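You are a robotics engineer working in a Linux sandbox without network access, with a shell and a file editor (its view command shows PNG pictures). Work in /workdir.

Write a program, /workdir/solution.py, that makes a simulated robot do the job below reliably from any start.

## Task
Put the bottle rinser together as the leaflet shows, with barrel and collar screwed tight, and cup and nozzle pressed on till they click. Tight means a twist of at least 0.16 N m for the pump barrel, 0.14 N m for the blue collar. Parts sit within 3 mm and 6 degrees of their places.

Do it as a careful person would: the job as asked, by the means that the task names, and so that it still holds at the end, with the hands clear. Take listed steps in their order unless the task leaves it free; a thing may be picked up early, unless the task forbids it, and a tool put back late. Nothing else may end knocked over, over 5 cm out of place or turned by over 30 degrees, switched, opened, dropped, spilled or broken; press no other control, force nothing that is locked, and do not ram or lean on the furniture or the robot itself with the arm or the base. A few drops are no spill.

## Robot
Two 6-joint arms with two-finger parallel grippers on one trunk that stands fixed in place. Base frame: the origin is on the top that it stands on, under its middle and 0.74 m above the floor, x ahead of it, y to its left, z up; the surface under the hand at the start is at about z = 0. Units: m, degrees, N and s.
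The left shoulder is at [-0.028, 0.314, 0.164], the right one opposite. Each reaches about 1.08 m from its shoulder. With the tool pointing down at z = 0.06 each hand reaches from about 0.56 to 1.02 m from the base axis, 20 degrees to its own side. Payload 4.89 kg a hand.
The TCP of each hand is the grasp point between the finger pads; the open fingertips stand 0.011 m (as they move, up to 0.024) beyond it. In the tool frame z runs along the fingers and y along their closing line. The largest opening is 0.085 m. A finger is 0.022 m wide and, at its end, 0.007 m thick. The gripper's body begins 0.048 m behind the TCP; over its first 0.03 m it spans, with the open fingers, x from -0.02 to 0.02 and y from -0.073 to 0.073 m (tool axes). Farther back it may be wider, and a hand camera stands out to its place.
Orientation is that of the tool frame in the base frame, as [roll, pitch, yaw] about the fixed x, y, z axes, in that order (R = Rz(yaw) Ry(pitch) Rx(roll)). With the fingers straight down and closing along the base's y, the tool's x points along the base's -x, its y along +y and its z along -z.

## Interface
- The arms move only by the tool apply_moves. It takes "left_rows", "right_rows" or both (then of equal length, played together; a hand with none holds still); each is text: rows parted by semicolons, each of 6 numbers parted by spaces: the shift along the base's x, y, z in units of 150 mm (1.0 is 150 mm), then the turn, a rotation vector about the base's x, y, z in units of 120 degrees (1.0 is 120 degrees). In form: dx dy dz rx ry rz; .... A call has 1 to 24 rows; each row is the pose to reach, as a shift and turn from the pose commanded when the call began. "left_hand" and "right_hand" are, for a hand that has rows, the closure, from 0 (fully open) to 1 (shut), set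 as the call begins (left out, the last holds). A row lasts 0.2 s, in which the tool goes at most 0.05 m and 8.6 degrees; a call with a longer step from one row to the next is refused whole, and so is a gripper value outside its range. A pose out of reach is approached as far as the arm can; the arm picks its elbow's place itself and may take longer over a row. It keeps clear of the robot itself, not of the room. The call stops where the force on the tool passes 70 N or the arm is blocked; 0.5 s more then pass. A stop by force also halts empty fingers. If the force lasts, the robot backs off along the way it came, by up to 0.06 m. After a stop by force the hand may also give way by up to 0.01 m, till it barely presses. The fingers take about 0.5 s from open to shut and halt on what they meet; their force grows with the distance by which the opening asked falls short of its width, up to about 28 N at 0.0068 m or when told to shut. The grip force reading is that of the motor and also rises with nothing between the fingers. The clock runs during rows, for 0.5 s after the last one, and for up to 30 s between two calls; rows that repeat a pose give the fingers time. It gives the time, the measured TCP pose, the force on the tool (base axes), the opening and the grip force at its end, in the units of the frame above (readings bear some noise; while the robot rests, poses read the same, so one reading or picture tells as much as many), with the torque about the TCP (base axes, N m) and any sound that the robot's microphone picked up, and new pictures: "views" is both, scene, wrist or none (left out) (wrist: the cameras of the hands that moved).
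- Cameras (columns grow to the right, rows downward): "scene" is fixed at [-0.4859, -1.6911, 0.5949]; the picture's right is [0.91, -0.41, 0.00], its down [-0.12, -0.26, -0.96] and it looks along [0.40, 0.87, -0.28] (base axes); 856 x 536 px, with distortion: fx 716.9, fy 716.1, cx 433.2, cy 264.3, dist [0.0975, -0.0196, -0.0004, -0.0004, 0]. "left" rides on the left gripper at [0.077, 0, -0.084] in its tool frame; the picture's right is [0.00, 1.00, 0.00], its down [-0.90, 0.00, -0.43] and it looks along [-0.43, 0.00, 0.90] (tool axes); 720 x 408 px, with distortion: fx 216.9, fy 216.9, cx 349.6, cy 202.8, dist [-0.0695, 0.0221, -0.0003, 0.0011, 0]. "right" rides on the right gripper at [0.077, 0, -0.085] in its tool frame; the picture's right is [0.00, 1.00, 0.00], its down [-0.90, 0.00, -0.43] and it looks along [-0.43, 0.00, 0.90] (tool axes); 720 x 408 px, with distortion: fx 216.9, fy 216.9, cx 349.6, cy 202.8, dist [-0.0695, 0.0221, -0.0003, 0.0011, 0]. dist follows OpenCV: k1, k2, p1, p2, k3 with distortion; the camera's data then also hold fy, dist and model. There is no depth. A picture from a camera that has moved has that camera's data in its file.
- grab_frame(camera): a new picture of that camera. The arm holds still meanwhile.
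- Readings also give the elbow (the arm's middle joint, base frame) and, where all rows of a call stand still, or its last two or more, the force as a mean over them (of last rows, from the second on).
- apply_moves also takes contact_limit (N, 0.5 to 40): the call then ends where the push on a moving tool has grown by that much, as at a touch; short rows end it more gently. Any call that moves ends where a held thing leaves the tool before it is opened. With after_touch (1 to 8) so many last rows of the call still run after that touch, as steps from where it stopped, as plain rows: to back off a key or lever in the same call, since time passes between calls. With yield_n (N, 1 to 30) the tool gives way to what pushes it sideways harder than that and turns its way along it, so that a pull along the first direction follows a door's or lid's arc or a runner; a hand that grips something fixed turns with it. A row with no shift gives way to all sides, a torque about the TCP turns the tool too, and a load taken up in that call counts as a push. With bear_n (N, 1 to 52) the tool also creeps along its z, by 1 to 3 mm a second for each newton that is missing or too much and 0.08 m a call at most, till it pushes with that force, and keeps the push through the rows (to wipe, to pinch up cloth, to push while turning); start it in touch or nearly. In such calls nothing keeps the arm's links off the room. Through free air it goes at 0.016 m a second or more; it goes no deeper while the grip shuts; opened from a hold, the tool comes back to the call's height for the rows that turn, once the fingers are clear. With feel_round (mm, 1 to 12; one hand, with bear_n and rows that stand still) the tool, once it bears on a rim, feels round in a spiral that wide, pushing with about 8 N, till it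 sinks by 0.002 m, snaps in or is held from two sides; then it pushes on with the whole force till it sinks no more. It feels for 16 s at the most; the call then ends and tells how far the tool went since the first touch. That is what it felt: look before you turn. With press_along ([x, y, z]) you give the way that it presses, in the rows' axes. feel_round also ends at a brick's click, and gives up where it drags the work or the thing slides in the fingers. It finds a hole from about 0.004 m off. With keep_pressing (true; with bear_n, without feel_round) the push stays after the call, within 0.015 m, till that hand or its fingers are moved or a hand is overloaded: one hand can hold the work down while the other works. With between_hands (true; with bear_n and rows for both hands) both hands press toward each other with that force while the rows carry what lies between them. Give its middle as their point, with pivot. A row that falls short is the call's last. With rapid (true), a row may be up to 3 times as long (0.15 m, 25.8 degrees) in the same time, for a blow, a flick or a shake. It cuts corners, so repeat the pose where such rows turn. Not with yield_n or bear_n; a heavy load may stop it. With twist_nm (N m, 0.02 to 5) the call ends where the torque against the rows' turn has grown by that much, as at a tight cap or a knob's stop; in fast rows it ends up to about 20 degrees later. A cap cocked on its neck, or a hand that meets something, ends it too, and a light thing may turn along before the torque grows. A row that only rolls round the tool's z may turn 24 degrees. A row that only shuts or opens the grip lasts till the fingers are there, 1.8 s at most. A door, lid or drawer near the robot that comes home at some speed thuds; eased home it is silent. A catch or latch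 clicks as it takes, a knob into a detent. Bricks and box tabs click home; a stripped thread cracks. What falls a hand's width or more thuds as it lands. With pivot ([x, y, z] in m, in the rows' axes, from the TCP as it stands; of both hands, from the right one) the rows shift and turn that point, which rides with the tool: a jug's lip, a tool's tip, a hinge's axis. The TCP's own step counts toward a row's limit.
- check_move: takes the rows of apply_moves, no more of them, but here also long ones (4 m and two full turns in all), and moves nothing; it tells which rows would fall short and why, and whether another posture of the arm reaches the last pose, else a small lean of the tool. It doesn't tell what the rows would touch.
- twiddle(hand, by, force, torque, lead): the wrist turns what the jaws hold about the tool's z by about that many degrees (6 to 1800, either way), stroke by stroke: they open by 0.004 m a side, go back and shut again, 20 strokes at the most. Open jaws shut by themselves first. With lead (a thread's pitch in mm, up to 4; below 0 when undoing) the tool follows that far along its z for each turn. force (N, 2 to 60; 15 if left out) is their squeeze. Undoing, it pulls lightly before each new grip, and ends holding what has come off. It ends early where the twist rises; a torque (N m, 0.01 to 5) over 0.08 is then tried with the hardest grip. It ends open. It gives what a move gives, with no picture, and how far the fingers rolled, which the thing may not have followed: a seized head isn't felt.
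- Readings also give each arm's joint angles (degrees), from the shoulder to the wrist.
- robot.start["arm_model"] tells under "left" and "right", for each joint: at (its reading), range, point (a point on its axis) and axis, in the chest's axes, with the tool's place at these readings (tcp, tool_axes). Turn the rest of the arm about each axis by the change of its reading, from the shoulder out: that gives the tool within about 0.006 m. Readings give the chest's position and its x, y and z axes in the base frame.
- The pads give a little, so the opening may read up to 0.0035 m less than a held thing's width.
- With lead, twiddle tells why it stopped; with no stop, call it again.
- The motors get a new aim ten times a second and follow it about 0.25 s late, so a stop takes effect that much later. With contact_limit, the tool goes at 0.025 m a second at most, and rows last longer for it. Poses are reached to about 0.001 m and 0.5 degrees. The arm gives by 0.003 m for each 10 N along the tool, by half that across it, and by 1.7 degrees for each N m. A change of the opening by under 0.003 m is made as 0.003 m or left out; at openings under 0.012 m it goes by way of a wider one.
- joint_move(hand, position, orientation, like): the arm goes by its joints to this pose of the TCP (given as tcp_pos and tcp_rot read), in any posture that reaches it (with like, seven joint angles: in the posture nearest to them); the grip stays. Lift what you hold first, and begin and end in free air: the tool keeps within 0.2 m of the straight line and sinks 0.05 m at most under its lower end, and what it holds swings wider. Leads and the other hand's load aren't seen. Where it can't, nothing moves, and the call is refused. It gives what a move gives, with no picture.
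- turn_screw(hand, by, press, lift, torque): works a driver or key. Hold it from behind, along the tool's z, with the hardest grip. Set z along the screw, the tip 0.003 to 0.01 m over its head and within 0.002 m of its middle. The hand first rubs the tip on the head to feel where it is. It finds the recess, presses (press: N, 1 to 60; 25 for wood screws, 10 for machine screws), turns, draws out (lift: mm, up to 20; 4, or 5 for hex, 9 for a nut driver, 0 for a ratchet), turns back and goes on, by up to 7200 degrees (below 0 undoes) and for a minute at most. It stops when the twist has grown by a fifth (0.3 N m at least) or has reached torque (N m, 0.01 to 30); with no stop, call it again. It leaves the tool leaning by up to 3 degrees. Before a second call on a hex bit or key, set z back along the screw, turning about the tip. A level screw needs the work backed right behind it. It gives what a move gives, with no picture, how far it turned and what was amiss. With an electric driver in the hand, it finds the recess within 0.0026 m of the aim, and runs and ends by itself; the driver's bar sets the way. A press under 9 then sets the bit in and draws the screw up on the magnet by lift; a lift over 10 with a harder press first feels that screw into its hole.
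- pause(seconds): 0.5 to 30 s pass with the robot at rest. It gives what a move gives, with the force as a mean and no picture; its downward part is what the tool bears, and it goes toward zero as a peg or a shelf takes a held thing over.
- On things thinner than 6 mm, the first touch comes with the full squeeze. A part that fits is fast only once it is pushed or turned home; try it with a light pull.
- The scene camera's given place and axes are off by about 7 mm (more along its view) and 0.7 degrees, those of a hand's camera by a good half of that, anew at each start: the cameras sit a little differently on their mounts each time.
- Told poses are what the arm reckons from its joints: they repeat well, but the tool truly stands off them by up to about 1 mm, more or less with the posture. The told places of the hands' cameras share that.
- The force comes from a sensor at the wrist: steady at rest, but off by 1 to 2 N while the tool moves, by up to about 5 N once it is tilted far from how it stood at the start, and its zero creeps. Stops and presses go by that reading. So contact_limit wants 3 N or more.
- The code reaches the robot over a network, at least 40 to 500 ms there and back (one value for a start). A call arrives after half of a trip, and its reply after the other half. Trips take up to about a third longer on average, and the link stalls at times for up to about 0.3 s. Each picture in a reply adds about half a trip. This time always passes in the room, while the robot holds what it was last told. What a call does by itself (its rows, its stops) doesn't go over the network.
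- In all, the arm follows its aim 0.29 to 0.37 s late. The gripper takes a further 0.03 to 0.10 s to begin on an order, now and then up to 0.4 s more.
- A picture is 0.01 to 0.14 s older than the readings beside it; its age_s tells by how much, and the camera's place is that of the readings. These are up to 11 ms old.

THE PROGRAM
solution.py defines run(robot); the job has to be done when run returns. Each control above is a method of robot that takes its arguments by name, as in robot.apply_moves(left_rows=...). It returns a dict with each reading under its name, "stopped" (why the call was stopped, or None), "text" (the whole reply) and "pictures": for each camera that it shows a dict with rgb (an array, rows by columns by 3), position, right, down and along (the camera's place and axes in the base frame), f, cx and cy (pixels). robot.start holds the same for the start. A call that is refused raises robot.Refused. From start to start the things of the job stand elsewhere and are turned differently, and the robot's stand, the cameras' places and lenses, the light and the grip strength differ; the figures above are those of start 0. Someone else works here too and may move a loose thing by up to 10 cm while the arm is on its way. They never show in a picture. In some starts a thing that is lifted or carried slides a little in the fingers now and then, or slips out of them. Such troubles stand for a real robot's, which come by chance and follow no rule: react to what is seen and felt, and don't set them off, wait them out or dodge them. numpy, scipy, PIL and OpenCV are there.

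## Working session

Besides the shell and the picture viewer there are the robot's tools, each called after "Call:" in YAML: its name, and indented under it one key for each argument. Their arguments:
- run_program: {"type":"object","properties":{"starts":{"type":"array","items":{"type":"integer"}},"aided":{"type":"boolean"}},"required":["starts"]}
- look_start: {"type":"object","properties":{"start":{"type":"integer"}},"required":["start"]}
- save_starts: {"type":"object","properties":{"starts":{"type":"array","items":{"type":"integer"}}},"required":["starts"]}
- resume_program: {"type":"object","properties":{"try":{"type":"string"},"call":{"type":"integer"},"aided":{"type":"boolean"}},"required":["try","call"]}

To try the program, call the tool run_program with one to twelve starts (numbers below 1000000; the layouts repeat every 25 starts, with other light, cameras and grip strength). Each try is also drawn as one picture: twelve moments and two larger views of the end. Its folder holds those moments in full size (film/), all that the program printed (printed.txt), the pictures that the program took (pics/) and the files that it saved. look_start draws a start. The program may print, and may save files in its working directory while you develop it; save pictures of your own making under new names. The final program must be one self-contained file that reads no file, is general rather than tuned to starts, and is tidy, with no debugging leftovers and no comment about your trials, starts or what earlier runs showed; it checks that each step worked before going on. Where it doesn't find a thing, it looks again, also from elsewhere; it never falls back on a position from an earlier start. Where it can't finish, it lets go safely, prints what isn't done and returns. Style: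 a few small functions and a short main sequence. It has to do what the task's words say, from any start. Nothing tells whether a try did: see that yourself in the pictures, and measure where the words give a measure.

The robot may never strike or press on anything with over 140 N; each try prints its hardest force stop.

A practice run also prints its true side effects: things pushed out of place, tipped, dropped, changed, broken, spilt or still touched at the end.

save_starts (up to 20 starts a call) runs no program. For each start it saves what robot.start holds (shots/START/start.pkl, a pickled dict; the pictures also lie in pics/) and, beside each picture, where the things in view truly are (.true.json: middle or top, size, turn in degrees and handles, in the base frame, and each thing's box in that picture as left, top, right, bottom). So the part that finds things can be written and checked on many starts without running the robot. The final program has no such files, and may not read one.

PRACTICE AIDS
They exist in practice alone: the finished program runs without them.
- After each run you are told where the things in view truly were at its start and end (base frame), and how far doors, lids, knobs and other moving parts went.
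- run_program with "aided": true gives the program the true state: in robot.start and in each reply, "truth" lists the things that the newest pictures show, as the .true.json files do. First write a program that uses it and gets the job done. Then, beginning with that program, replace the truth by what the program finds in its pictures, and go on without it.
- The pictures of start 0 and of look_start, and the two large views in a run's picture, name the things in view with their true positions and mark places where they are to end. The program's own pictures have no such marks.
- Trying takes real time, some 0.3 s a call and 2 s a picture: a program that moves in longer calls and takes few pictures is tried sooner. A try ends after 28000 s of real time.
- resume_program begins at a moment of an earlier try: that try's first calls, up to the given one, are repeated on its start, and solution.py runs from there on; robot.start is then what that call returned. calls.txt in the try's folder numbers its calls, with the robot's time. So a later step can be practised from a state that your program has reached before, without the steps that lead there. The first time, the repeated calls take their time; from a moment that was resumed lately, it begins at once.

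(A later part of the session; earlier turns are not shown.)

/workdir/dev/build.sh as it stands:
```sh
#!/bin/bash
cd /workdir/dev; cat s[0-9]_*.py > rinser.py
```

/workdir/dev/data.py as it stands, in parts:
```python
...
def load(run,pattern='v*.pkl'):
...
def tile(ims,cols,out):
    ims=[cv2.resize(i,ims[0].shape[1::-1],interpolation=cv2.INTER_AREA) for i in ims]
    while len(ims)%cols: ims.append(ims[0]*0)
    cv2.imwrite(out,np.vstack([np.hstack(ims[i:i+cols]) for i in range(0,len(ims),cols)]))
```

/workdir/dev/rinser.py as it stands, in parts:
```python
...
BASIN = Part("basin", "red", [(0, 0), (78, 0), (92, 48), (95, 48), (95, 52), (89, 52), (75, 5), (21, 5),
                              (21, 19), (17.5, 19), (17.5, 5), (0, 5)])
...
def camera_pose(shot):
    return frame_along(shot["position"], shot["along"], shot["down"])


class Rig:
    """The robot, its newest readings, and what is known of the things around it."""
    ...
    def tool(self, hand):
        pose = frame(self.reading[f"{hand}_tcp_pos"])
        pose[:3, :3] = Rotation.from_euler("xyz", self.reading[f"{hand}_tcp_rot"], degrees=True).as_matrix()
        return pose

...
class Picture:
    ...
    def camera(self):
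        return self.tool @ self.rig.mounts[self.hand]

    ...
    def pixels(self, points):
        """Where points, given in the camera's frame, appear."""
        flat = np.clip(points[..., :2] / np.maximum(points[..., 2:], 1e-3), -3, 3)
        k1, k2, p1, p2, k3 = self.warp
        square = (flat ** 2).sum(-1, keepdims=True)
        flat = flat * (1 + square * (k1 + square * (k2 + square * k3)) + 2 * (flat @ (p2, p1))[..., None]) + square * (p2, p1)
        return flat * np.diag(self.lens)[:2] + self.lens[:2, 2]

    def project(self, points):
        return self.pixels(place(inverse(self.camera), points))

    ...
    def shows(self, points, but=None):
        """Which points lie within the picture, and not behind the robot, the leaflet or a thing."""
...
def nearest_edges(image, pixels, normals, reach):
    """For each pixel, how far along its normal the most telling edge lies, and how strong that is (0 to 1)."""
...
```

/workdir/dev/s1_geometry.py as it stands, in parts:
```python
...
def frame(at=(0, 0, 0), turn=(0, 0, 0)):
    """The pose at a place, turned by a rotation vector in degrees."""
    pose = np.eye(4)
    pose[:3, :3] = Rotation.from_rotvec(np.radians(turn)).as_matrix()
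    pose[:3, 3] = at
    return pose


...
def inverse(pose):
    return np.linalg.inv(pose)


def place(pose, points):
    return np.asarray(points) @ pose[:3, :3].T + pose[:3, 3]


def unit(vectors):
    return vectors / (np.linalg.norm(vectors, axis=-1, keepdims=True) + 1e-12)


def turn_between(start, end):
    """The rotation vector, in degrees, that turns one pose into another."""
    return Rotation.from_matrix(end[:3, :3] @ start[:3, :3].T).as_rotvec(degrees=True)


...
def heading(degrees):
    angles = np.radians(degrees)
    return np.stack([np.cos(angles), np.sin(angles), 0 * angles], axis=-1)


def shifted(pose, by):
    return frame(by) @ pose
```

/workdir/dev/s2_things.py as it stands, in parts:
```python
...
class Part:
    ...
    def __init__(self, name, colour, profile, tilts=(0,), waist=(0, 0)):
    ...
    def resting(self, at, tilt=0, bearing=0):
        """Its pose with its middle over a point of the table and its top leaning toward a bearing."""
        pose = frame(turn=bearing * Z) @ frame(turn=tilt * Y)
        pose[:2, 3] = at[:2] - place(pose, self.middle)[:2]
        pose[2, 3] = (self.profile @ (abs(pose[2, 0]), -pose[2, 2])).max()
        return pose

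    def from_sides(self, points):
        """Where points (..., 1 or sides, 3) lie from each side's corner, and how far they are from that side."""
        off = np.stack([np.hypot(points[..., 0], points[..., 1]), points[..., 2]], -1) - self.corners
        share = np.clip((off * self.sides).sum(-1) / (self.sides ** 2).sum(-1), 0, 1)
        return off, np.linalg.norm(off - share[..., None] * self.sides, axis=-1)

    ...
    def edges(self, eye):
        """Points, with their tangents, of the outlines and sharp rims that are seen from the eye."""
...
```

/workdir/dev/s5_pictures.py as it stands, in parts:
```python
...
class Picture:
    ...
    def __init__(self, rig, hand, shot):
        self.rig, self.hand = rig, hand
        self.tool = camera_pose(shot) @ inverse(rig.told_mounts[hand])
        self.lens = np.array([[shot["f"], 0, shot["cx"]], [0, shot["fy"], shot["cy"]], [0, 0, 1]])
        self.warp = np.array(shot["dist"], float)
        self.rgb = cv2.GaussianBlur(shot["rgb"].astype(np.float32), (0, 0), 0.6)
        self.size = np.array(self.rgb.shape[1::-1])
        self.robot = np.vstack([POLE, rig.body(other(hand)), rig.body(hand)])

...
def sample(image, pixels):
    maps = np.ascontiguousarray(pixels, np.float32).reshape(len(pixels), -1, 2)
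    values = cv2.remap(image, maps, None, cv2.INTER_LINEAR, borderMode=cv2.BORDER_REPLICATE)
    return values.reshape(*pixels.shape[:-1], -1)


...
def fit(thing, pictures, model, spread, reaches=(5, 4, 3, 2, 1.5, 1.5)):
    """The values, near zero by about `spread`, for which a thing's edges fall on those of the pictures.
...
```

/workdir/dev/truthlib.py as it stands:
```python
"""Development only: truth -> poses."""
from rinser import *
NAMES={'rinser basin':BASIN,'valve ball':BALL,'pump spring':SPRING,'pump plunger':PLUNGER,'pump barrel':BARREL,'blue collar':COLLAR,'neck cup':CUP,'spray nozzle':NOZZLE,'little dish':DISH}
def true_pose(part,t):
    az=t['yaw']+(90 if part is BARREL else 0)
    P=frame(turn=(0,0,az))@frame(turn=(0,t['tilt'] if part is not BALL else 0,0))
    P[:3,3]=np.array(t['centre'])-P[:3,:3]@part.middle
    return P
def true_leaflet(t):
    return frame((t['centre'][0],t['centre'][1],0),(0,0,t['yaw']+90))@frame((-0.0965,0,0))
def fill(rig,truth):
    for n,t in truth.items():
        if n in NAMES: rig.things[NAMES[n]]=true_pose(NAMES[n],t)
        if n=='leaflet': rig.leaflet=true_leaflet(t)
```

View /tmp/a.png

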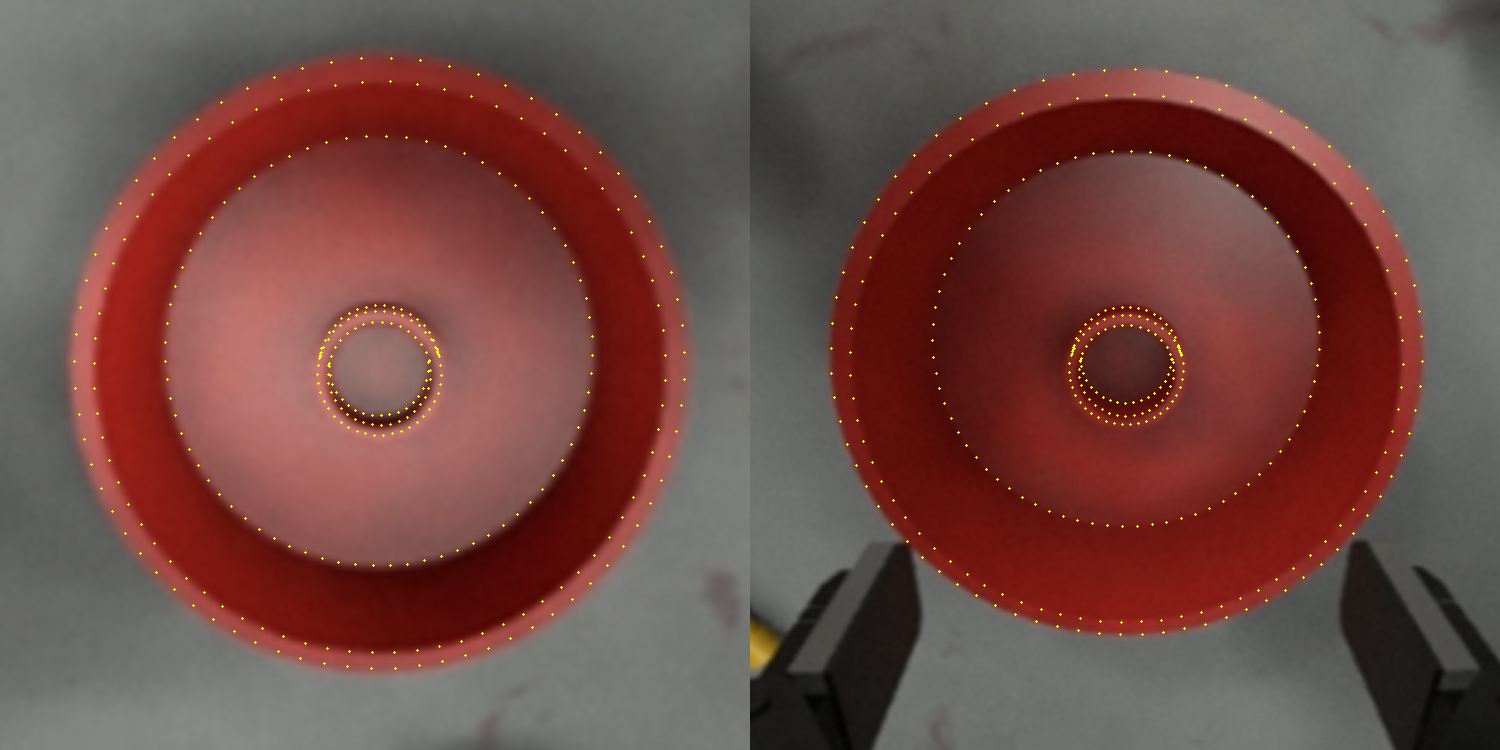

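```bash
cd /workdir; cat > /tmp/t2.py <<'E'
import sys,time; sys.path.insert(0,'/workdir/dev')
from data import *
ims=[]
allp=[]
for run in sorted(glob.glob('/workdir/runs/0*_start*')):
    if not glob.glob(run+'/v*.pkl'): continue
    rig,pics=load(run); allp+=[p for p in pics if p.tag!='']
for name in ['pump plunger','neck cup','spray nozzle','pump barrel','blue collar']:
    part=NAMES[name]; c=[]
    for p in allp:
        t=(p.fresh if p.fresh is not None else p.truth).get(name)
        if not t or (p.fresh is None and name=='pump barrel' and t['tilt']>5 and '004' not in p.file): continue
        P=true_pose(part,t); m=place(P,part.middle); e=p.camera[:3,3]; d=place(inverse(p.camera),m)
        uv=p.project(m)
        if not(40<uv[0]<680 and 40<uv[1]<360) or not p.shows(m[None])[0]: continue
        s=np.linalg.norm(np.cross(unit(m-e),P[:3,2]))
        c.append((s/d[2],p,P,d[2]))
    c.sort(key=lambda x:-x[0]); used=set(); n=0
    for s,p,P,d in c:
        key=os.path.dirname(p.file)
        if key in used: continue
        used.add(key); half=int(part.span/d*217*1.35)+3
        u=p.project(place(P,part.middle)); A=np.array([[200/half,0,200-u[0]*200/half],[0,200/half,200-u[1]*200/half]])
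        im=cv2.warpAffine(np.ascontiguousarray(p.raw[:,:,::-1]),A,(400,400),flags=cv2.INTER_CUBIC); cv2.putText(im,p.file[14:-4],(2,12),0,.4,(0,255,255)); ims.append(im); n+=1
        if n==4: break
tile(ims,4,'/tmp/a.png')
E
python3 /tmp/t2.py
```

```text
(no output)
```

View /tmp/a.png

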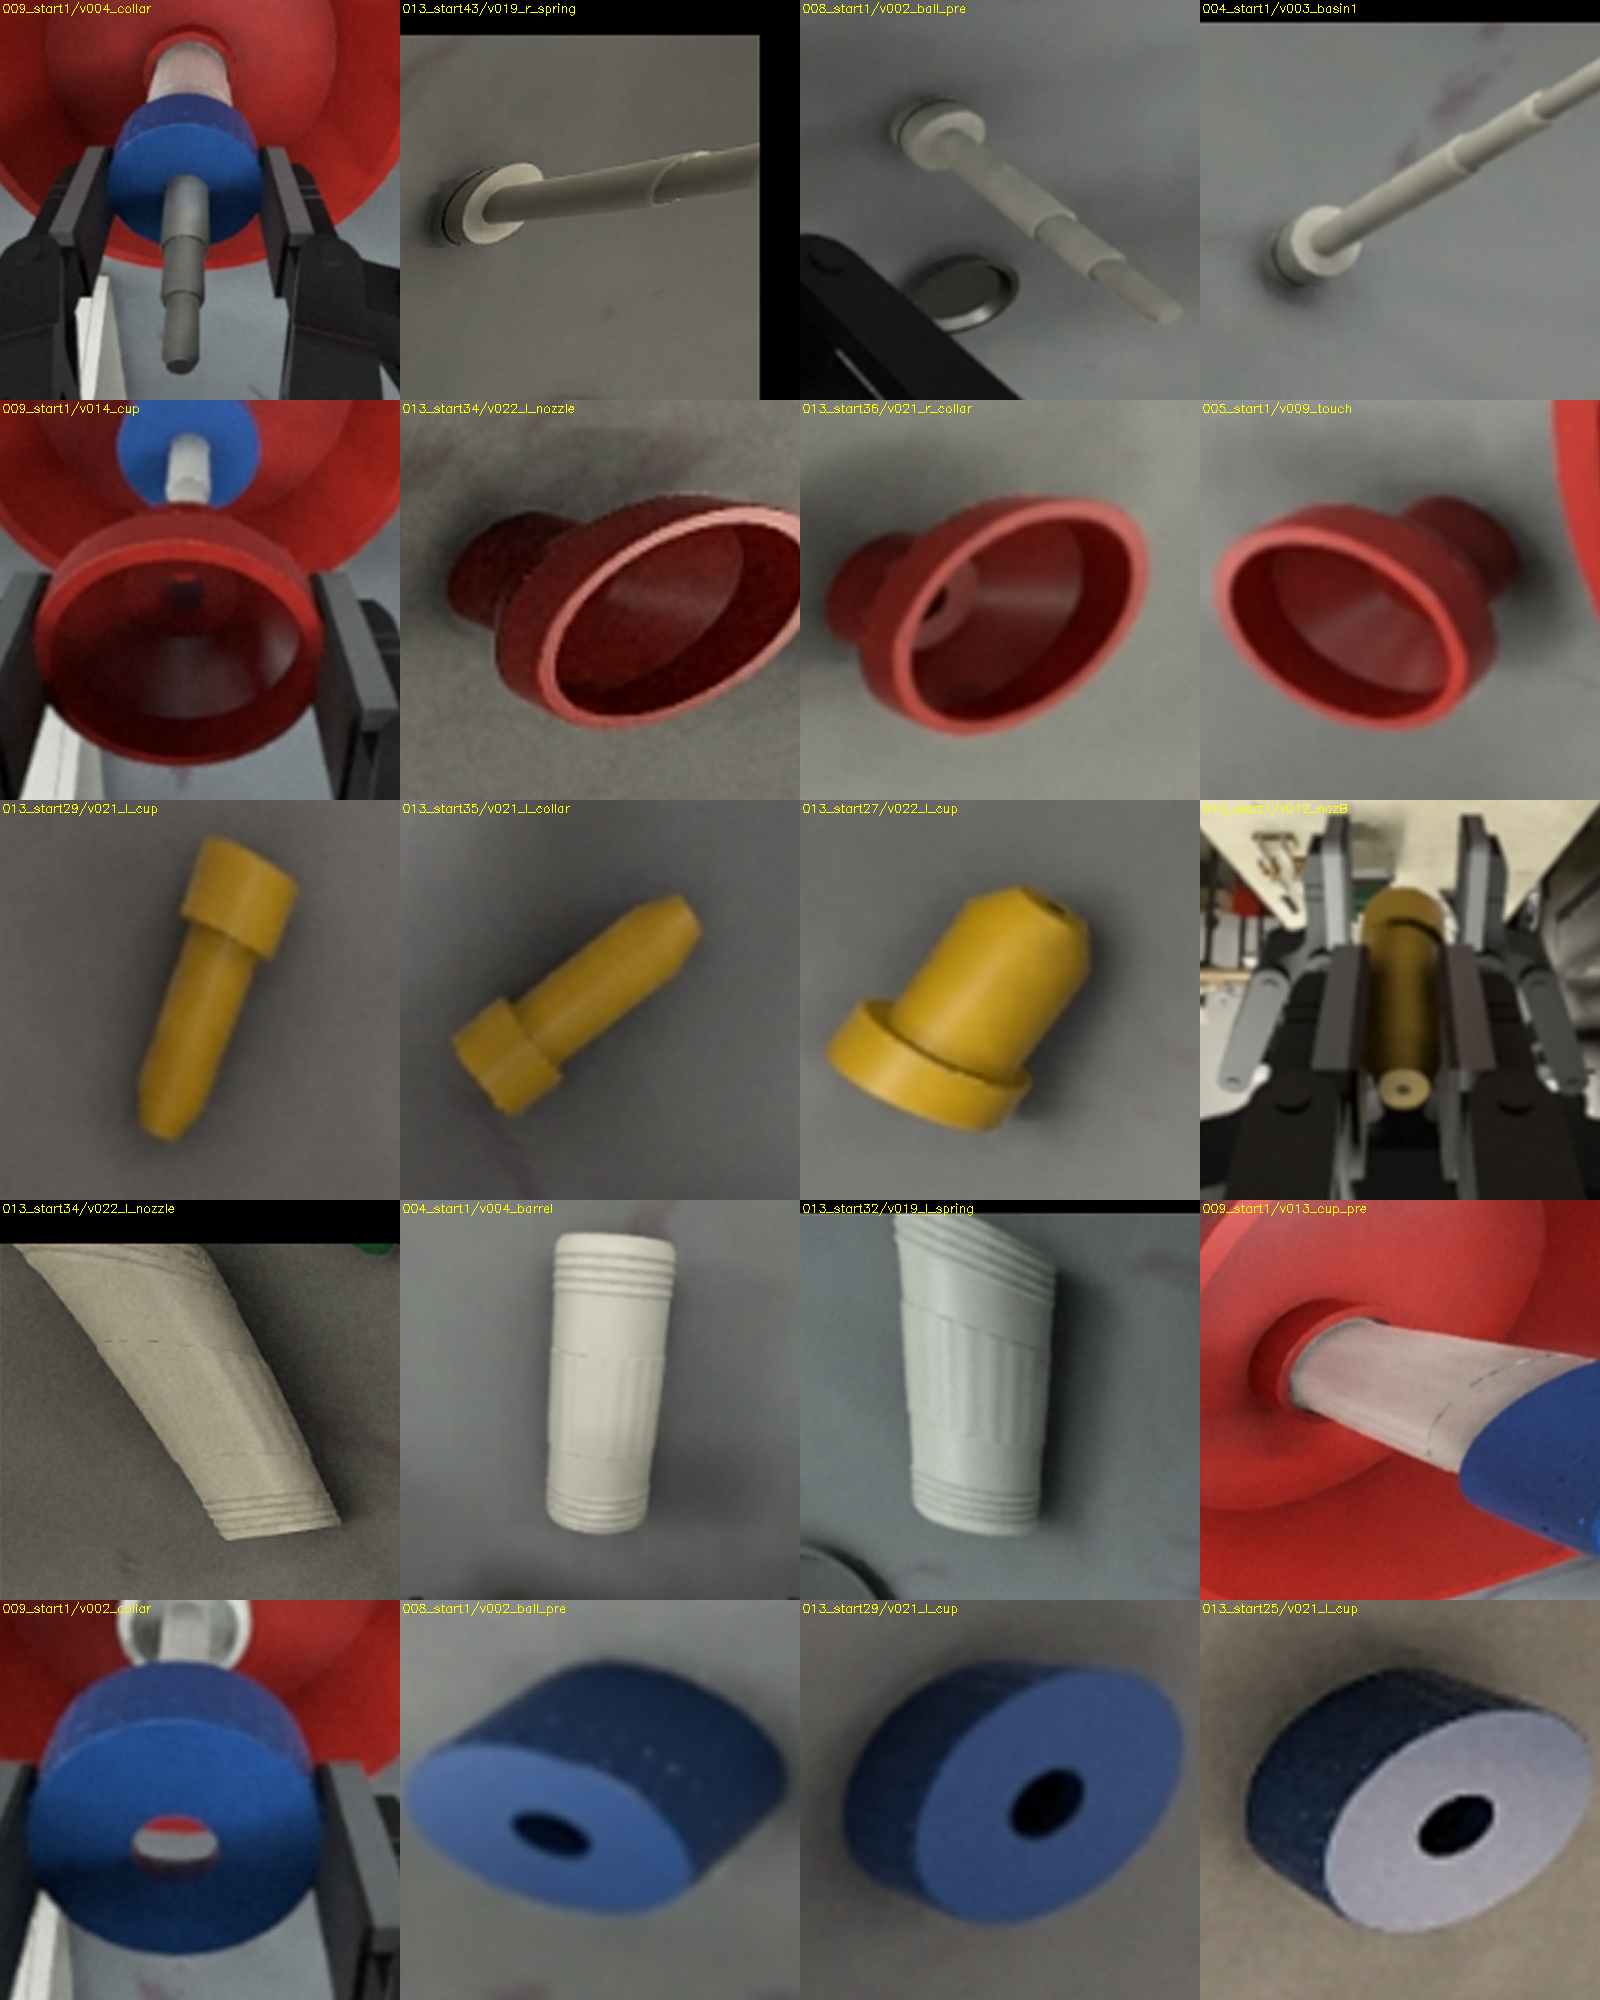

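```bash
cd /workdir/dev; cat > bundle.py <<'E'
"""Development only: fit the parts' profiles, camera mounts and places jointly."""
import sys,time,pickle
from data import *
T={
 BASIN:(lambda a:[(0,0),(a[0],0),(a[1],a[2]),(95,a[2]),(95,a[3]),(a[4],52),(a[5],a[6]),(a[7],a[6]),(a[7],a[8]),(a[9],a[8]),(a[9],a[6]),(0,a[6])],[78,92,47,50,89,75,5,21,19,17.5]),
 BARREL:(lambda a:[(0,0),(a[0],0),(a[1],1.5),(a[1],83.5),(a[2],85),(a[3],85),(a[3],6),(0,6)],[15.5,16.8,15.8,13.5]),
 PLUNGER:(lambda a:[(0,0),(a[0],0),(a[1],2),(a[1],a[2]),(a[3],a[2]),(a[3],a[4]),(a[5],a[4]),(a[5],a[6]),(a[7],a[6]),(a[7],80),(a[8],82),(0,82)],[11,12.5,14,6,55,5,69,3.5,2.2]),
 COLLAR:(lambda a:[(17.5,0),(a[0],0),(a[0],20),(a[1],20),(a[1],a[2]),(17.5,a[2])],[22.7,6.5,14]),
 CUP:(lambda a:[(a[9],0),(a[0],0),(a[0],a[1]),(a[2],a[3]),(a[2],36),(a[4],36),(a[5],a[6]),(a[7],a[8]),(a[9],a[8])],[13,14,25.5,28,22.5,22.4,29,10,14,5]),
 NOZZLE:(lambda a:[(4,0),(a[0],0),(a[0],a[1]),(a[2],a[1]),(a[2],a[3]),(a[4],52),(0,52),(0,13),(4,13)],[9.5,13,7,42,4]),
}
T={k:(f,np.array(a,float)) for k,(f,a) in T.items()}
def setp(part,a): part.__init__(part.name,part.colour,T[part][0](a))
for part,(f,a) in T.items(): setp(part,a)
LY={BARREL:90,NOZZLE:94.5}
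S=[]
for run in sorted(glob.glob('/workdir/runs/013*')):
    rig,pics=load(run); cal=[p for p in pics if p.tag=='calib']; h=cal[0].hand; tr=pics[-1].truth
    pics=[p for p in pics if p.hand==h and p.tag!='']
    B=true_pose(BASIN,tr['rinser basin'])
    v,q=fit(BASIN,cal,lambda v,p: inverse(p.camera@frame(v[:3],v[3:6]))@shifted(B,(*v[6:],0)),[.004]*3+[.4]*3+[.003]*2,(8,6,4,3,2,1.5,1.5))
    rig.mounts[h]=rig.mounts[h]@frame(v[:3],v[3:6]); rig.things={BASIN:shifted(B,(*v[6:],0))}; st={}
    for n,t in tr.items():
        part=NAMES.get(n)
        if part not in T: continue
        best=None
        for az in ([0] if part not in LY else [t['yaw']+k*90 for k in range(4)]):
            m=lambda v,p: inverse(p.camera)@part.resting(np.array(t['centre'][:2])+v[:2],LY.get(part,0),az+v[2])
            v,q=fit(part,pics,m,[.002,.002,3],(3,2,1.5))
            if best is None or q>best[0]: best=(q,np.r_[np.array(t['centre'][:2])+v[:2],az+v[2]])
        st[part]=best[1]
    S.append(dict(rig=rig,h=h,pics=pics,st=st,tr=tr,run=run))
off={}; n=0
for part in T: off[part]=n; n+=len(T[part][1])
G=n+1; cur={p:T[p][1].copy() for p in T}
for it in range(9):
    N=G+len(S)*(6+3*len(T)); H=np.zeros((N,N)); g=np.zeros(N); stat={p:[] for p in T}
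    for si,s in enumerate(S):
        base=G+si*(6+3*len(T)); rig=s['rig']
        rig.things={p:p.resting(x[:2],LY.get(p,0),x[2]) for p,x in s['st'].items()}
        for pi,part in enumerate(T):
            if part not in s['st']: continue
            x=s['st'][part]; f=T[part][0]; a=cur[part]
            prof=part.profile; ax=2*prof[:,0]+(np.roll(prof,-1,0)-prof)[:,0]>0
            dprof=[(np.array(f(a+e))-np.array(f(a)))*1e-3 for e in np.eye(len(a))]
            for p in s['pics']:
                def rel(d): return inverse(p.camera@frame(d[:3]*1e-3,d[3:6]))@part.resting(x[:2]+d[6:8]*1e-3,LY.get(part,0)+d[9],x[2]+d[8])
                P=rel(np.zeros(10))
                if P[2,3]>(.6 if part is BASIN else .3) or P[2,3]<.03: continue
                pts,tan=part.edges(inverse(P)[:3,3]); ok=p.shows(place(p.camera@P,pts),but=part)
                if ok.sum()<10: continue
                pts,tan=pts[ok],tan[ok]; px=p.pixels(place(P,pts)); nr=unit(p.pixels(place(P,pts+1e-4*tan))-px)[:,::-1]*(1,-1)
                reach=3 if it<3 else 2 if it<6 else 1.5
                o,w=nearest_edges(p.rgb,px,nr,reach); w=w/(1+(3*o/reach)**2)
                J=[((p.pixels(place(rel(e*.01),pts))-px)*nr).sum(1)/.01 for e in np.eye(10)]
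                offs,gp=part.from_sides(pts[:,None]); k=gp.argmin(1); sh=np.clip((offs[np.arange(len(k)),k]*part.sides[k]).sum(1)/(part.sides[k]**2).sum(1),0,1)
                for dp in dprof:
                    d=dp[ax][k]*(1-sh[:,None])+np.roll(dp,-1,0)[ax][k]*sh[:,None]
                    mv=unit(pts*(1,1,0))*d[:,:1]+Z*d[:,1:]
                    J.append(((p.pixels(place(P,pts+mv*.01))-px)*nr).sum(1)/.01)
                J=np.array(J).T
                if part is not NOZZLE: J[:,9]=0
                idx=np.r_[base:base+6,base+6+3*pi:base+9+3*pi,G-1,off[part]:off[part]+len(a)]
                H[np.ix_(idx,idx)]+=J.T@(w[:,None]*J); g[idx]+=J.T@(w*o); stat[part].append((w.sum(),(w*o*o).sum(),len(w)))
    d=np.linalg.solve(H+np.eye(N)*2,g)
    for part in T: cur[part]+=d[off[part]:off[part]+len(cur[part])]; setp(part,cur[part])
    LY[NOZZLE]+=d[G-1]
    for si,s in enumerate(S):
        base=G+si*(6+3*len(T)); s['rig'].mounts[s['h']]=s['rig'].mounts[s['h']]@frame(d[base:base+3]*1e-3,d[base+3:base+6])
        for pi,part in enumerate(T):
            if part in s['st']: s['st'][part]+=d[base+6+3*pi:base+9+3*pi]*(1e-3,1e-3,1)
for part in T:
    w=np.sum(stat[part],0); print(part.name,np.round(T[part][0](cur[part]),1).tolist(),'rms %.2f share %.2f'%(np.sqrt(w[1]/w[0]),w[0]/w[2]))
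print(LY[NOZZLE])
for s in S:
    rig,h=s['rig'],s['h']; D=rig.mounts[h][:3,3]-rig.told_mounts[h][:3,3]
    print(s['run'][-2:],h[0],np.round(D*1e3,1),np.round(turn_between(rig.told_mounts[h],rig.mounts[h]),2),' '.join('%s %.1f,%.1f'%(NAMES[n].name[:3],*(1e3*(s['st'][NAMES[n]][:2]-t['centre'][:2]))) for n,t in s['tr'].items() if NAMES.get(n) in T),[int((s['st'][NAMES[n]][2]-s['tr'][n]['yaw']+.5)%360) for n in('pump barrel','spray nozzle')])
pickle.dump({s['run']:(s['h'],s['rig'].mounts[s['h']],{p.name:x for p,x in s['st'].items()}) for s in S},open('/workdir/dev/bundle.pkl','wb'))
E
time python3 bundle.py
```

```text
basin [[0.0, 0.0], [79.2, 0.0], [91.5, 47.7], [95.0, 47.7], [95.0, 55.4], [91.2, 52.0], [76.2, 2.6], [18.7, 2.6], [18.7, 19.2], [18.5, 19.2], [18.5, 2.6], [0.0, 2.6]] rms 0.46 share 0.45
barrel [[0.0, 0.0], [13.2, 0.0], [16.8, 1.5], [16.8, 83.5], [14.7, 85.0], [14.9, 85.0], [14.9, 6.0], [0.0, 6.0]] rms 0.52 share 0.38
plunger [[0.0, 0.0], [7.7, 0.0], [12.1, 2.0], [12.1, 14.2], [5.9, 14.2], [5.9, 56.6], [4.7, 56.6], [4.7, 70.5], [3.3, 70.5], [3.3, 80.0], [2.4, 82.0], [0.0, 82.0]] rms 0.50 share 0.39
collar [[17.5, 0.0], [22.7, 0.0], [22.7, 20.0], [6.0, 20.0], [6.0, 19.1], [17.5, 19.1]] rms 0.50 share 0.38
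cup [[4.6, 0.0], [13.5, 0.0], [13.5, 21.9], [25.1, 33.5], [25.1, 36.0], [22.3, 36.0], [20.2, 30.0], [7.5, 14.2], [4.6, 14.2]] rms 0.54 share 0.37
nozzle [[4.0, 0.0], [8.7, 0.0], [8.7, 12.9], [6.6, 12.9], [6.6, 43.5], [2.6, 52.0], [0.0, 52.0], [0.0, 13.0], [4.0, 13.0]] rms 0.52 share 0.41
94.89634084639428
25 l [-0.5 -1.2  4.2] [-0.45  0.25  0.02] bas 1.1,0.2 plu 1.6,1.2 bar 1.4,1.3 col 1.0,2.5 cup 1.2,1.3 noz 0.8,-1.5 [85, 2]
27 l [-1.   1.9  3.7] [-0.07 -0.12  0.04] bas 0.6,-2.1 plu 0.3,-1.2 bar 0.8,-2.0 col -0.2,0.4 cup -0.0,0.5 noz -0.5,-1.5 [86, 359]
28 l [-3.  -3.   5.7] [-0.12  0.47  0.03] bas -0.1,1.1 plu -1.1,-0.5 bar -0.2,0.9 col 0.2,3.5 cup 0.5,1.3 noz -0.4,1.8 [266, 0]
29 l [-0.1  0.2  0.5] [0.07 0.09 0.16] bas 0.3,-1.3 plu 0.1,-1.6 bar 0.5,-1.1 col 1.5,0.5 cup 0.1,-1.1 noz -0.5,-0.6 [266, 1]
30 r [-1.3 -0.6 -8.1] [-0.2   0.4   0.12] bas -0.0,0.8 plu -0.4,1.7 bar -0.6,0.7 col -0.3,2.0 cup 0.3,1.1 noz -0.8,1.8 [85, 1]
31 l [-0.7 -1.2  7.9] [-0.05 -0.09  0.05] bas -1.0,0.4 plu -1.0,-0.9 bar -1.5,0.9 cup -1.0,0.4 noz -1.8,0.4 col -2.2,1.0 [266, 180]
32 l [-1.6 -0.4  8.4] [-0.17 -0.06 -0.16] bas 0.1,1.3 plu -2.0,0.9 bar -0.1,0.4 col -1.6,3.2 cup 0.3,1.9 noz 0.1,2.1 [266, 0]
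34 l [-2.1 -0.8 -2. ] [0.06 0.14 0.07] bas -0.3,0.8 plu -0.6,0.9 bar -1.4,0.7 col -0.9,2.4 cup -0.3,0.1 noz -1.5,0.4 [85, 359]
35 l [-2.1  0.1  1. ] [-0.08 -0.01  0.28] bas 0.8,3.3 plu 0.0,1.4 bar 0.1,1.0 col 1.9,2.1 cup 1.8,1.9 noz 0.9,2.4 [86, 0]
36 r [ 0.7  4.4 -2.4] [-0.42  0.31  0.  ] bas 0.5,1.6 plu 1.2,0.3 bar -0.5,2.5 col 0.6,3.2 cup 0.6,1.2 noz -3.9,1.5 [86, 178]
43 r [-4.2 -1.7 -0.2] [-0.05  0.12 -0.14] bas -0.1,1.2 plu -1.0,0.7 bar -1.5,1.0 col -0.2,2.3 cup -0.9,1.1 noz -0.7,1.4 [86, 0]
48 r [-1.5 -3.2 -1.1] [-0.36 -0.02 -0.15] bas 0.5,-1.0 plu 0.2,-0.7 bar 0.4,-0.6 col 0.4,-0.4 cup 1.0,-0.6 noz 0.5,0.3 [269, 0]
real	0m37.468s
user	0m36.455s
sys	0m0.404s
```

```bash
cd /workdir/dev; sed -i 's/cv2.INTER_LINEAR, borderMode/cv2.INTER_CUBIC, borderMode/' s5_pictures.py; ./build.sh; cat > /tmp/t3.py <<'E'
import sys,time; sys.path.insert(0,'/workdir/dev')
from data import *
# unroll the basin: polar pictures on the planes z=52 and z=5 for each calibration view
rows=[]
for run in ['013_start30','013_start35']:
    rig,pics=load(run); cal=[p for p in pics if p.tag=='calib']; h=cal[0].hand
    B=true_pose(BASIN,cal[0].truth['rinser basin'])
    v,q=fit(BASIN,cal,lambda v,p: inverse(p.camera@frame(v[:3],v[3:6]))@shifted(B,(*v[6:],0)),[.004]*3+[.4]*3+[.003]*2,(8,6,4,3,2,1.5,1.5))
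    print(v[:3]*1e3,v[3:6],v[6:]*1e3,q,[(p.read['t'],np.round(np.linalg.norm((p.tool-M.Rig.tool(type('x',(),{'reading':p.read})(),h))[:3,3])*1e3,2)) for p in cal])
    rig.mounts[h]=rig.mounts[h]@frame(v[:3],v[3:6]); B=shifted(B,(*v[6:],0))
    for p in cal:
        back=np.degrees(np.arctan2(*(p.camera[:3,3]-B[:3,3])[1::-1])); ims=[]
        for z,r0,r1 in((.052,.082,.102),(.005,.065,.085),(.019,.010,.030)):
            R=np.linspace(r0,r1,121); A=heading(back+np.linspace(0,360,500))
            P=B[:3,3]+R[:,None,None]*A+z*Z
            im=sample(p.raw[:,:,::-1].astype(np.float32),p.project(P)).clip(0,255).astype(np.uint8).copy()
            for k in(30,60,90): im[k,::6]=255
            ims.append(im)
        rows.append(np.hstack(ims))
cv2.imwrite('/tmp/a.png',np.vstack(rows))
E
python3 /tmp/t3.py
```

```text
[-1.16269328  5.48813983 -3.03011593] [0.59178322 0.2396677  0.13918539] [0.03563165 0.9790867 ] 0.6718493 [(59.9, np.float64(2.71)), (66.3, np.float64(1.87)), (73.0, np.float64(1.14)), (77.0, np.float64(1.38)), (83.7, np.float64(1.57)), (90.3, np.float64(2.75))]
[-0.11072599  1.89255379  5.05393931] [0.13063912 0.05540907 0.00301025] [0.99805442 3.16108267] 0.6445874 [(63.5, np.float64(3.6)), (70.7, np.float64(1.24)), (76.8, np.float64(2.79)), (80.3, np.float64(2.79)), (86.5, np.float64(0.94)), (92.3, np.float64(4.01))]
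```

View /tmp/a.png

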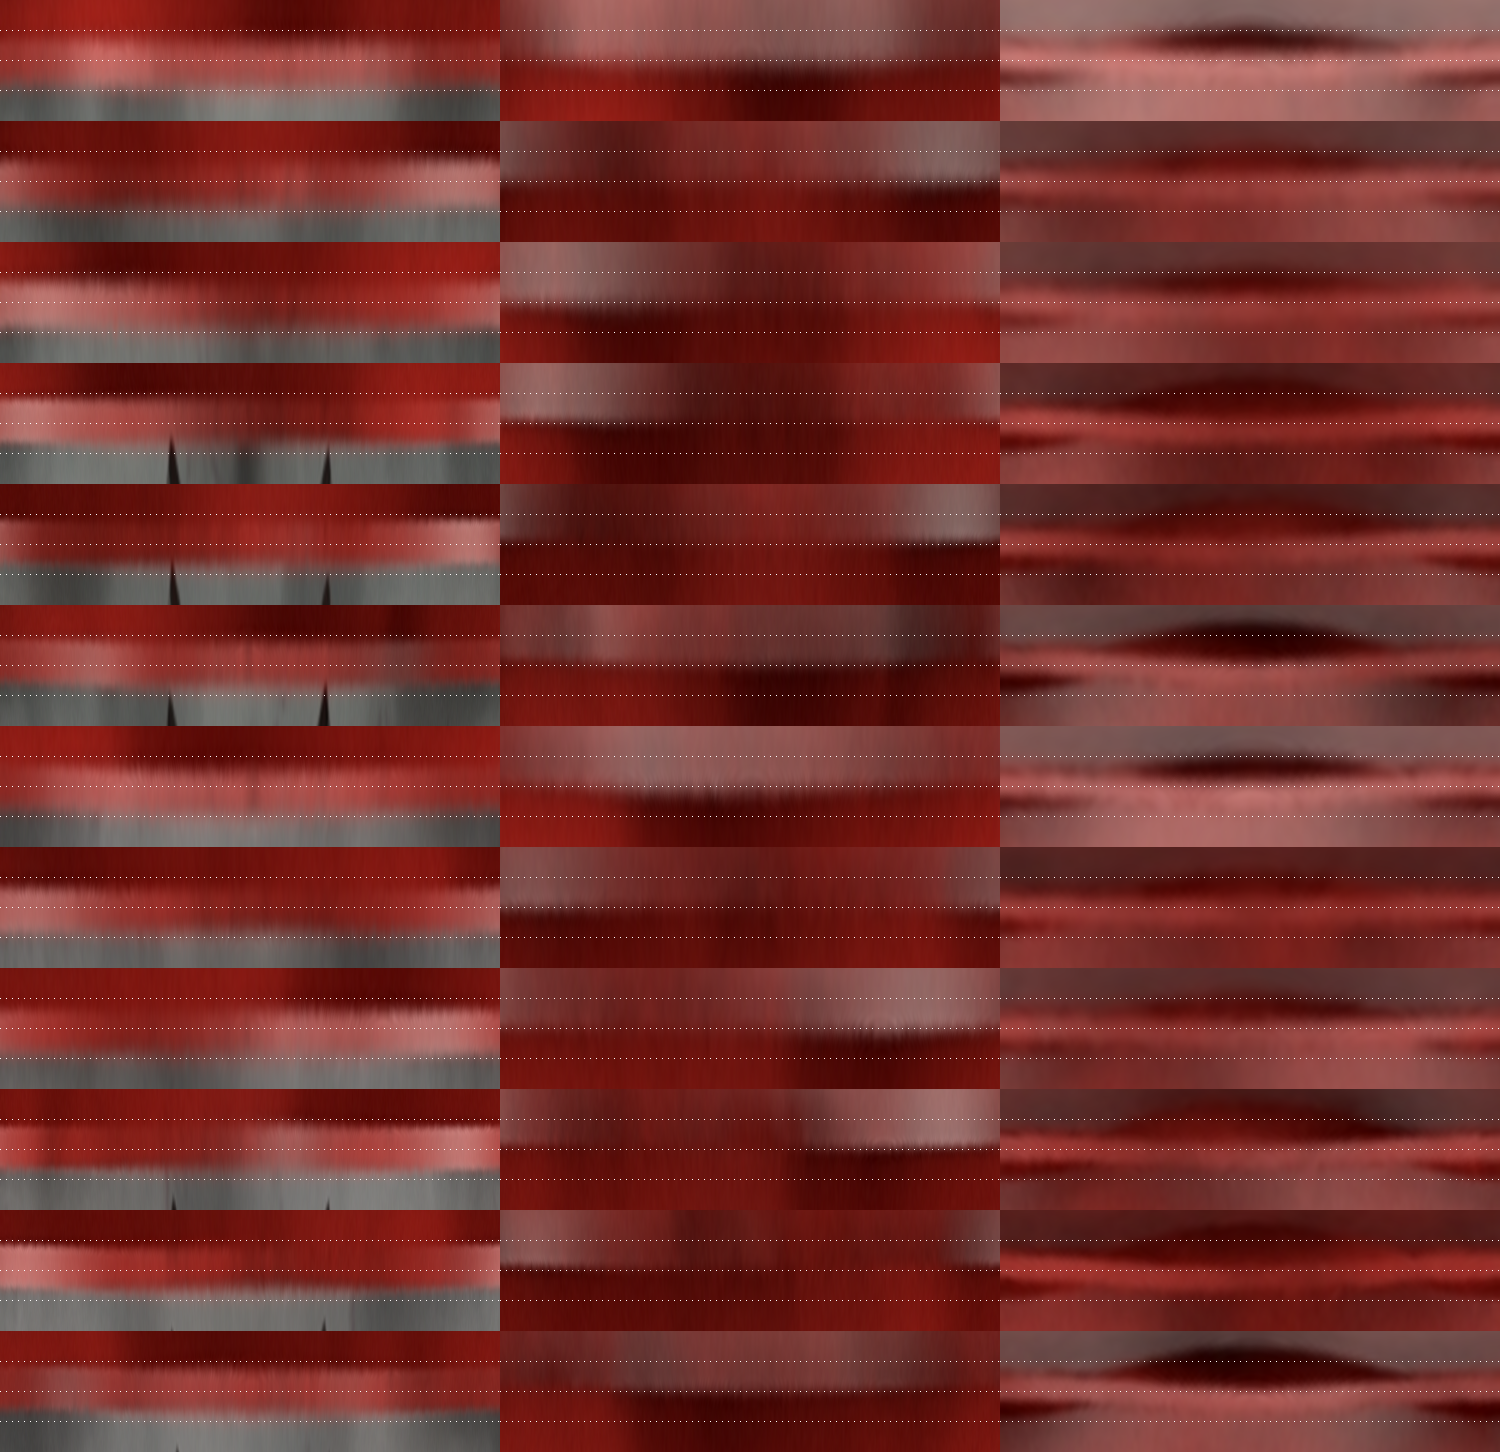

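```bash
cd /workdir/dev; cat > /tmp/t4.py <<'E'
import sys,time; sys.path.insert(0,'/workdir/dev')
from data import *
for run in ['013_start35']:
    for f in sorted(glob.glob('/workdir/runs/'+run+'/v*.pkl'))[:18]:
        r=pickle.load(open(f,'rb')); h=r['cam']; T=M.Rig.tool(type('x',(),{'reading':r['read']})(),h); C=camera_pose(r); D=inverse(T)@C
        print(f[-22:],r['read']['t'],r['read'][h+'_tcp_pos'],r['read'][h+'_tcp_rot'],np.round(D[:3,3]*1e3,1),np.round(D[:3,2],4),r['age_s'],r['position'])
E
python3 /tmp/t4.py; sed -n 20,30p ../runs/013_start35/calls.txt | cut -c1-200
```

```text
13_start35/v001_r_.pkl 0.0 [0.5603, -0.0323, 0.26] [179.9, 0.0, 180.0] [ 76.7  -1.6 -84.6] [-4.296e-01  7.000e-04  9.030e-01] 0.108 [ 0.4836 -0.034   0.3446]
13_start35/v002_l_.pkl 0.0 [0.407, 0.4387, 0.3262] [179.9, 0.0, -180.0] [ 75.6   1.5 -84.7] [-4.284e-01  3.000e-04  9.036e-01] 0.107 [0.3314 0.4401 0.4109]
t35/v003_l_survey0.pkl 10.7 [0.3998, 0.2203, 0.3796] [179.9, 0.0, -180.0] [ 75.6   1.5 -85. ] [-4.287e-01  1.000e-04  9.034e-01] 0.116 [0.3242 0.2217 0.4646]
t35/v004_l_survey1.pkl 16.2 [0.3005, 0.0499, 0.3807] [-179.9, -0.1, -90.0] [ 75.2  -1.2 -84.9] [-0.4312  0.0024  0.9023] 0.102 [ 0.3016 -0.0252  0.4657]
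t35/v005_l_survey2.pkl 20.8 [0.3299, 0.2497, 0.3796] [-179.9, -0.1, -24.9] [ 77.1  -1.7 -84.9] [-0.4324 -0.001   0.9017] 0.105 [0.4004 0.2187 0.4646]
t35/v006_l_survey3.pkl 25.1 [0.3995, 0.4503, 0.3798] [-179.9, 0.2, -59.7] [ 76.2  -1.7 -85.1] [-4.317e-01 -1.000e-04  9.020e-01] 0.089 [0.4394 0.385  0.4646]
t35/v007_r_survey0.pkl 33.1 [0.3998, -0.22, 0.3804] [-180.0, -0.1, -179.9] [ 76.3  -1.6 -84.7] [-0.428   0.0014  0.9038] 0.108 [ 0.3237 -0.2217  0.4652]
t35/v008_r_survey1.pkl 39.9 [0.2996, -0.0505, 0.3799] [-180.0, 0.1, 89.9] [ 75.5   0.2 -84.7] [-4.294e-01 -4.000e-04  9.031e-01] 0.09 [0.2999 0.0251 0.4645]
t35/v009_r_survey2.pkl 45.7 [0.3306, -0.2497, 0.3802] [-179.9, -0.1, 25.3] [ 76.2   1.5 -84.6] [-0.4312 -0.0021  0.9022] 0.085 [ 0.4001 -0.2187  0.4649]
t35/v010_r_survey3.pkl 51.2 [0.4001, -0.4501, 0.3804] [179.9, 0.1, 59.6] [ 75.5   0.9 -84.6] [-0.4292 -0.0017  0.9032] 0.095 [ 0.439  -0.3852  0.4649]
art35/v011_l_calib.pkl 63.5 [0.2683, 0.1333, 0.2996] [-179.9, 0.0, 30.1] [ 78.5  -0.6 -85.1] [-0.4307 -0.0013  0.9025] 0.102 [0.336  0.1731 0.3847]
art35/v012_l_calib.pkl 70.7 [0.2681, 0.1329, 0.2999] [179.9, 0.1, 149.8] [ 76.6   2.1 -84.8] [-0.4284  0.001   0.9036] 0.097 [0.2027 0.1732 0.3846]
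art35/v013_l_calib.pkl 76.8 [0.2681, 0.1331, 0.3] [-179.9, -0.1, -89.8] [ 75.3  -1.3 -85.2] [-0.4308  0.0021  0.9025] 0.116 [0.2695 0.058  0.3853]
art35/v014_l_calib.pkl 80.3 [0.2675, 0.1334, 0.16] [-179.9, -0.1, -89.8] [ 75.5  -1.4 -85. ] [-0.4313  0.0025  0.9022] 0.103 [0.269  0.0581 0.2451]
art35/v015_l_calib.pkl 86.5 [0.268, 0.1331, 0.1596] [179.9, 0.1, 149.9] [ 76.5   1.7 -84.9] [-0.4285  0.001   0.9035] 0.119 [0.2025 0.1729 0.2444]
art35/v016_l_calib.pkl 92.3 [0.2679, 0.1324, 0.1601] [-179.9, 0.1, 30.0] [ 78.8  -1.  -84.9] [-0.4309 -0.0014  0.9024] 0.101 [0.3358 0.1726 0.2449]
rt35/v017_l_barrel.pkl 96.5 [0.3765, 0.3376, 0.1107] [179.9, 0.0, 74.9] [ 78.5   0.7 -84.9] [-0.4293 -0.0012  0.9031] 0.108 [0.3975 0.4132 0.1956]
tart35/v018_l_ball.pkl 101.4 [0.4845, 0.2735, 0.1093] [179.7, -0.1, 149.9] [ 76.5   2.2 -84.9] [-4.286e-01  3.000e-04  9.035e-01] 0.098 [0.4193 0.3133 0.1943]
20 34.8 s apply_moves
21 38.8 s apply_moves
22 39.9 s apply_moves
23 40.2 s grab_frame
24 41.7 s apply_moves
25 44.6 s apply_moves
26 45.7 s apply_moves
27 46.0 s grab_frame
28 47.4 s apply_moves
29 50.2 s apply_moves
30 51.2 s apply_moves
```

```bash
cd /workdir/dev
python3 - <<'E'
p='/workdir/dev/s5_pictures.py'; s=open(p).read()
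s=s.replace("self.tool = camera_pose(shot) @ inverse(rig.told_mounts[hand])","self.tool = rig.tool(hand)")
open(p,'w').write(s)
p='/workdir/dev/bundle.py'; s=open(p).read()
s=s.replace("(95,a[3]),(a[4],52)","(95,52),(a[4],a[3])").replace("[78,92,47,50,89,75,5,21,19,17.5]","[78,92,48,52,88.5,75,5,20.5,19,17.5]")
s=s.replace("D=rig.mounts[h][:3,3]-rig.told_mounts[h][:3,3]","D=rig.mounts[h][:3,3]-(.077,0,-.085)")
s=s.replace("d=np.linalg.solve(H+np.eye(N)*2,g)","pr=np.r_[np.full(G,60),np.full(N-G,1.)]; g[:G-1]-=60*np.concatenate([cur[p]-T[p][1] for p in T]); d=np.linalg.solve(H+np.diag(pr),g)")
open(p,'w').write(s)
E
./build.sh; time python3 bundle.py; python3 /tmp/t3.py | cut -c1-130
```

```text
basin [[0.0, 0.0], [79.0, 0.0], [92.2, 47.0], [95.0, 47.0], [95.0, 52.0], [89.6, 51.1], [75.7, 3.1], [18.7, 3.1], [18.7, 18.3], [18.4, 18.3], [18.4, 3.1], [0.0, 3.1]] rms 0.46 share 0.45
barrel [[0.0, 0.0], [15.4, 0.0], [16.7, 1.5], [16.7, 83.5], [15.7, 85.0], [13.8, 85.0], [13.8, 6.0], [0.0, 6.0]] rms 0.54 share 0.36
plunger [[0.0, 0.0], [10.8, 0.0], [12.3, 2.0], [12.3, 13.8], [5.9, 13.8], [5.9, 55.0], [4.8, 55.0], [4.8, 69.0], [3.3, 69.0], [3.3, 80.0], [2.2, 82.0], [0.0, 82.0]] rms 0.49 share 0.39
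collar [[17.5, 0.0], [22.7, 0.0], [22.7, 20.0], [6.3, 20.0], [6.3, 14.1], [17.5, 14.1]] rms 0.57 share 0.33
cup [[4.8, 0.0], [13.1, 0.0], [13.1, 14.0], [25.1, 28.2], [25.1, 36.0], [22.1, 36.0], [22.4, 29.0], [10.0, 14.0], [4.8, 14.0]] rms 0.50 share 0.37
nozzle [[4.0, 0.0], [9.0, 0.0], [9.0, 13.1], [6.6, 13.1], [6.6, 42.0], [3.7, 52.0], [0.0, 52.0], [0.0, 13.0], [4.0, 13.0]] rms 0.51 share 0.42
94.58231692075222
25 l [ 0.4 -1.5  6.1] [-0.48 -0.05  0.01] bas 0.2,-0.9 plu 0.4,0.1 bar 0.5,0.9 col 0.5,3.1 cup 1.2,0.4 noz 1.5,1.3 [265, 0]
27 l [-1.3  1.8  4.8] [-0.08 -0.02  0.02] bas 0.1,-0.6 plu -0.2,0.3 bar 0.6,-0.8 col -1.0,2.3 cup 0.5,0.3 noz -1.2,0.2 [85, 359]
28 l [-3.2 -2.8  6.9] [-0.1   0.54  0.06] bas 0.1,-0.1 plu -0.6,-1.9 bar 1.3,-0.3 col 0.3,2.5 cup 0.9,-0.3 noz -0.1,0.3 [266, 0]
29 l [-0.3  0.7  1.9] [0.11 0.15 0.22] bas 0.1,0.6 plu 0.2,-0.2 bar 0.8,0.8 col 2.0,2.9 cup 0.1,-0.3 noz -1.0,0.7 [87, 0]
30 r [-1.8 -0.4 -6.3] [-0.15  0.43  0.11] bas -0.2,-0.6 plu -0.6,0.2 bar -0.9,-1.4 col -0.7,0.8 cup 0.3,-0.0 noz -1.2,-0.4 [85, 0]
31 l [-0.6 -1.7  9. ] [-0.18 -0.12 -0.04] bas 0.5,-0.6 plu 0.2,-1.7 bar 1.1,0.4 cup 0.8,0.1 noz -0.4,-0.2 col -0.6,0.6 [87, 180]
32 l [-1.1 -0.6  9.8] [-0.11 -0.14 -0.24] bas -0.4,-0.6 plu -1.6,-0.7 bar -1.2,-1.0 col -2.0,1.7 cup 0.6,0.0 noz 0.3,-0.1 [266, 359]
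34 l [-2.5 -0.6 -1.2] [0.03 0.24 0.11] bas 0.5,0.2 plu 0.1,-0.0 bar -0.5,-0.2 col -0.3,1.8 cup 0.6,-0.7 noz -0.8,-0.4 [85, 0]
35 l [-2.  -0.8  2.4] [-0.17 -0.17  0.05] bas 0.3,1.2 plu -1.0,0.1 bar -0.7,0.1 col 1.7,0.4 cup 1.7,0.6 noz 0.4,1.4 [87, 0]
36 r [ 0.6  3.9 -0.7] [-0.52  0.32 -0.06] bas 0.2,0.1 plu 1.0,-1.2 bar -0.6,1.0 col 0.0,2.1 cup 0.4,-0.5 noz -1.6,-0.1 [85, 0]
43 r [-4.3 -1.9  1.6] [-0.08  0.07 -0.13] bas 0.5,0.3 plu -0.2,0.0 bar -1.1,0.2 col 1.2,2.1 cup 1.8,0.3 noz -0.5,1.1 [87, 359]
48 r [-1.7 -3.2  0.9] [-0.33 -0.06 -0.2 ] bas 0.2,0.0 plu -0.6,0.2 bar 0.4,-0.1 col 0.7,0.8 cup 0.6,-0.4 noz 1.1,1.5 [89, 0]
[-2.06961855  5.37303601 -2.99097909] [0.53944819 0.13407537 0.11013686] [-0.19694616 -0.48182622] 0.68028265 [(59.9, np.float64(0
[-2.19454245  1.03897206  4.3139125 ] [0.04812221 0.12693412 0.09020206] [0.2518697  1.24778038] 0.65130347 [(63.5, np.float64(0.0
real	0m37.500s
user	0m36.506s
sys	0m0.493s
```

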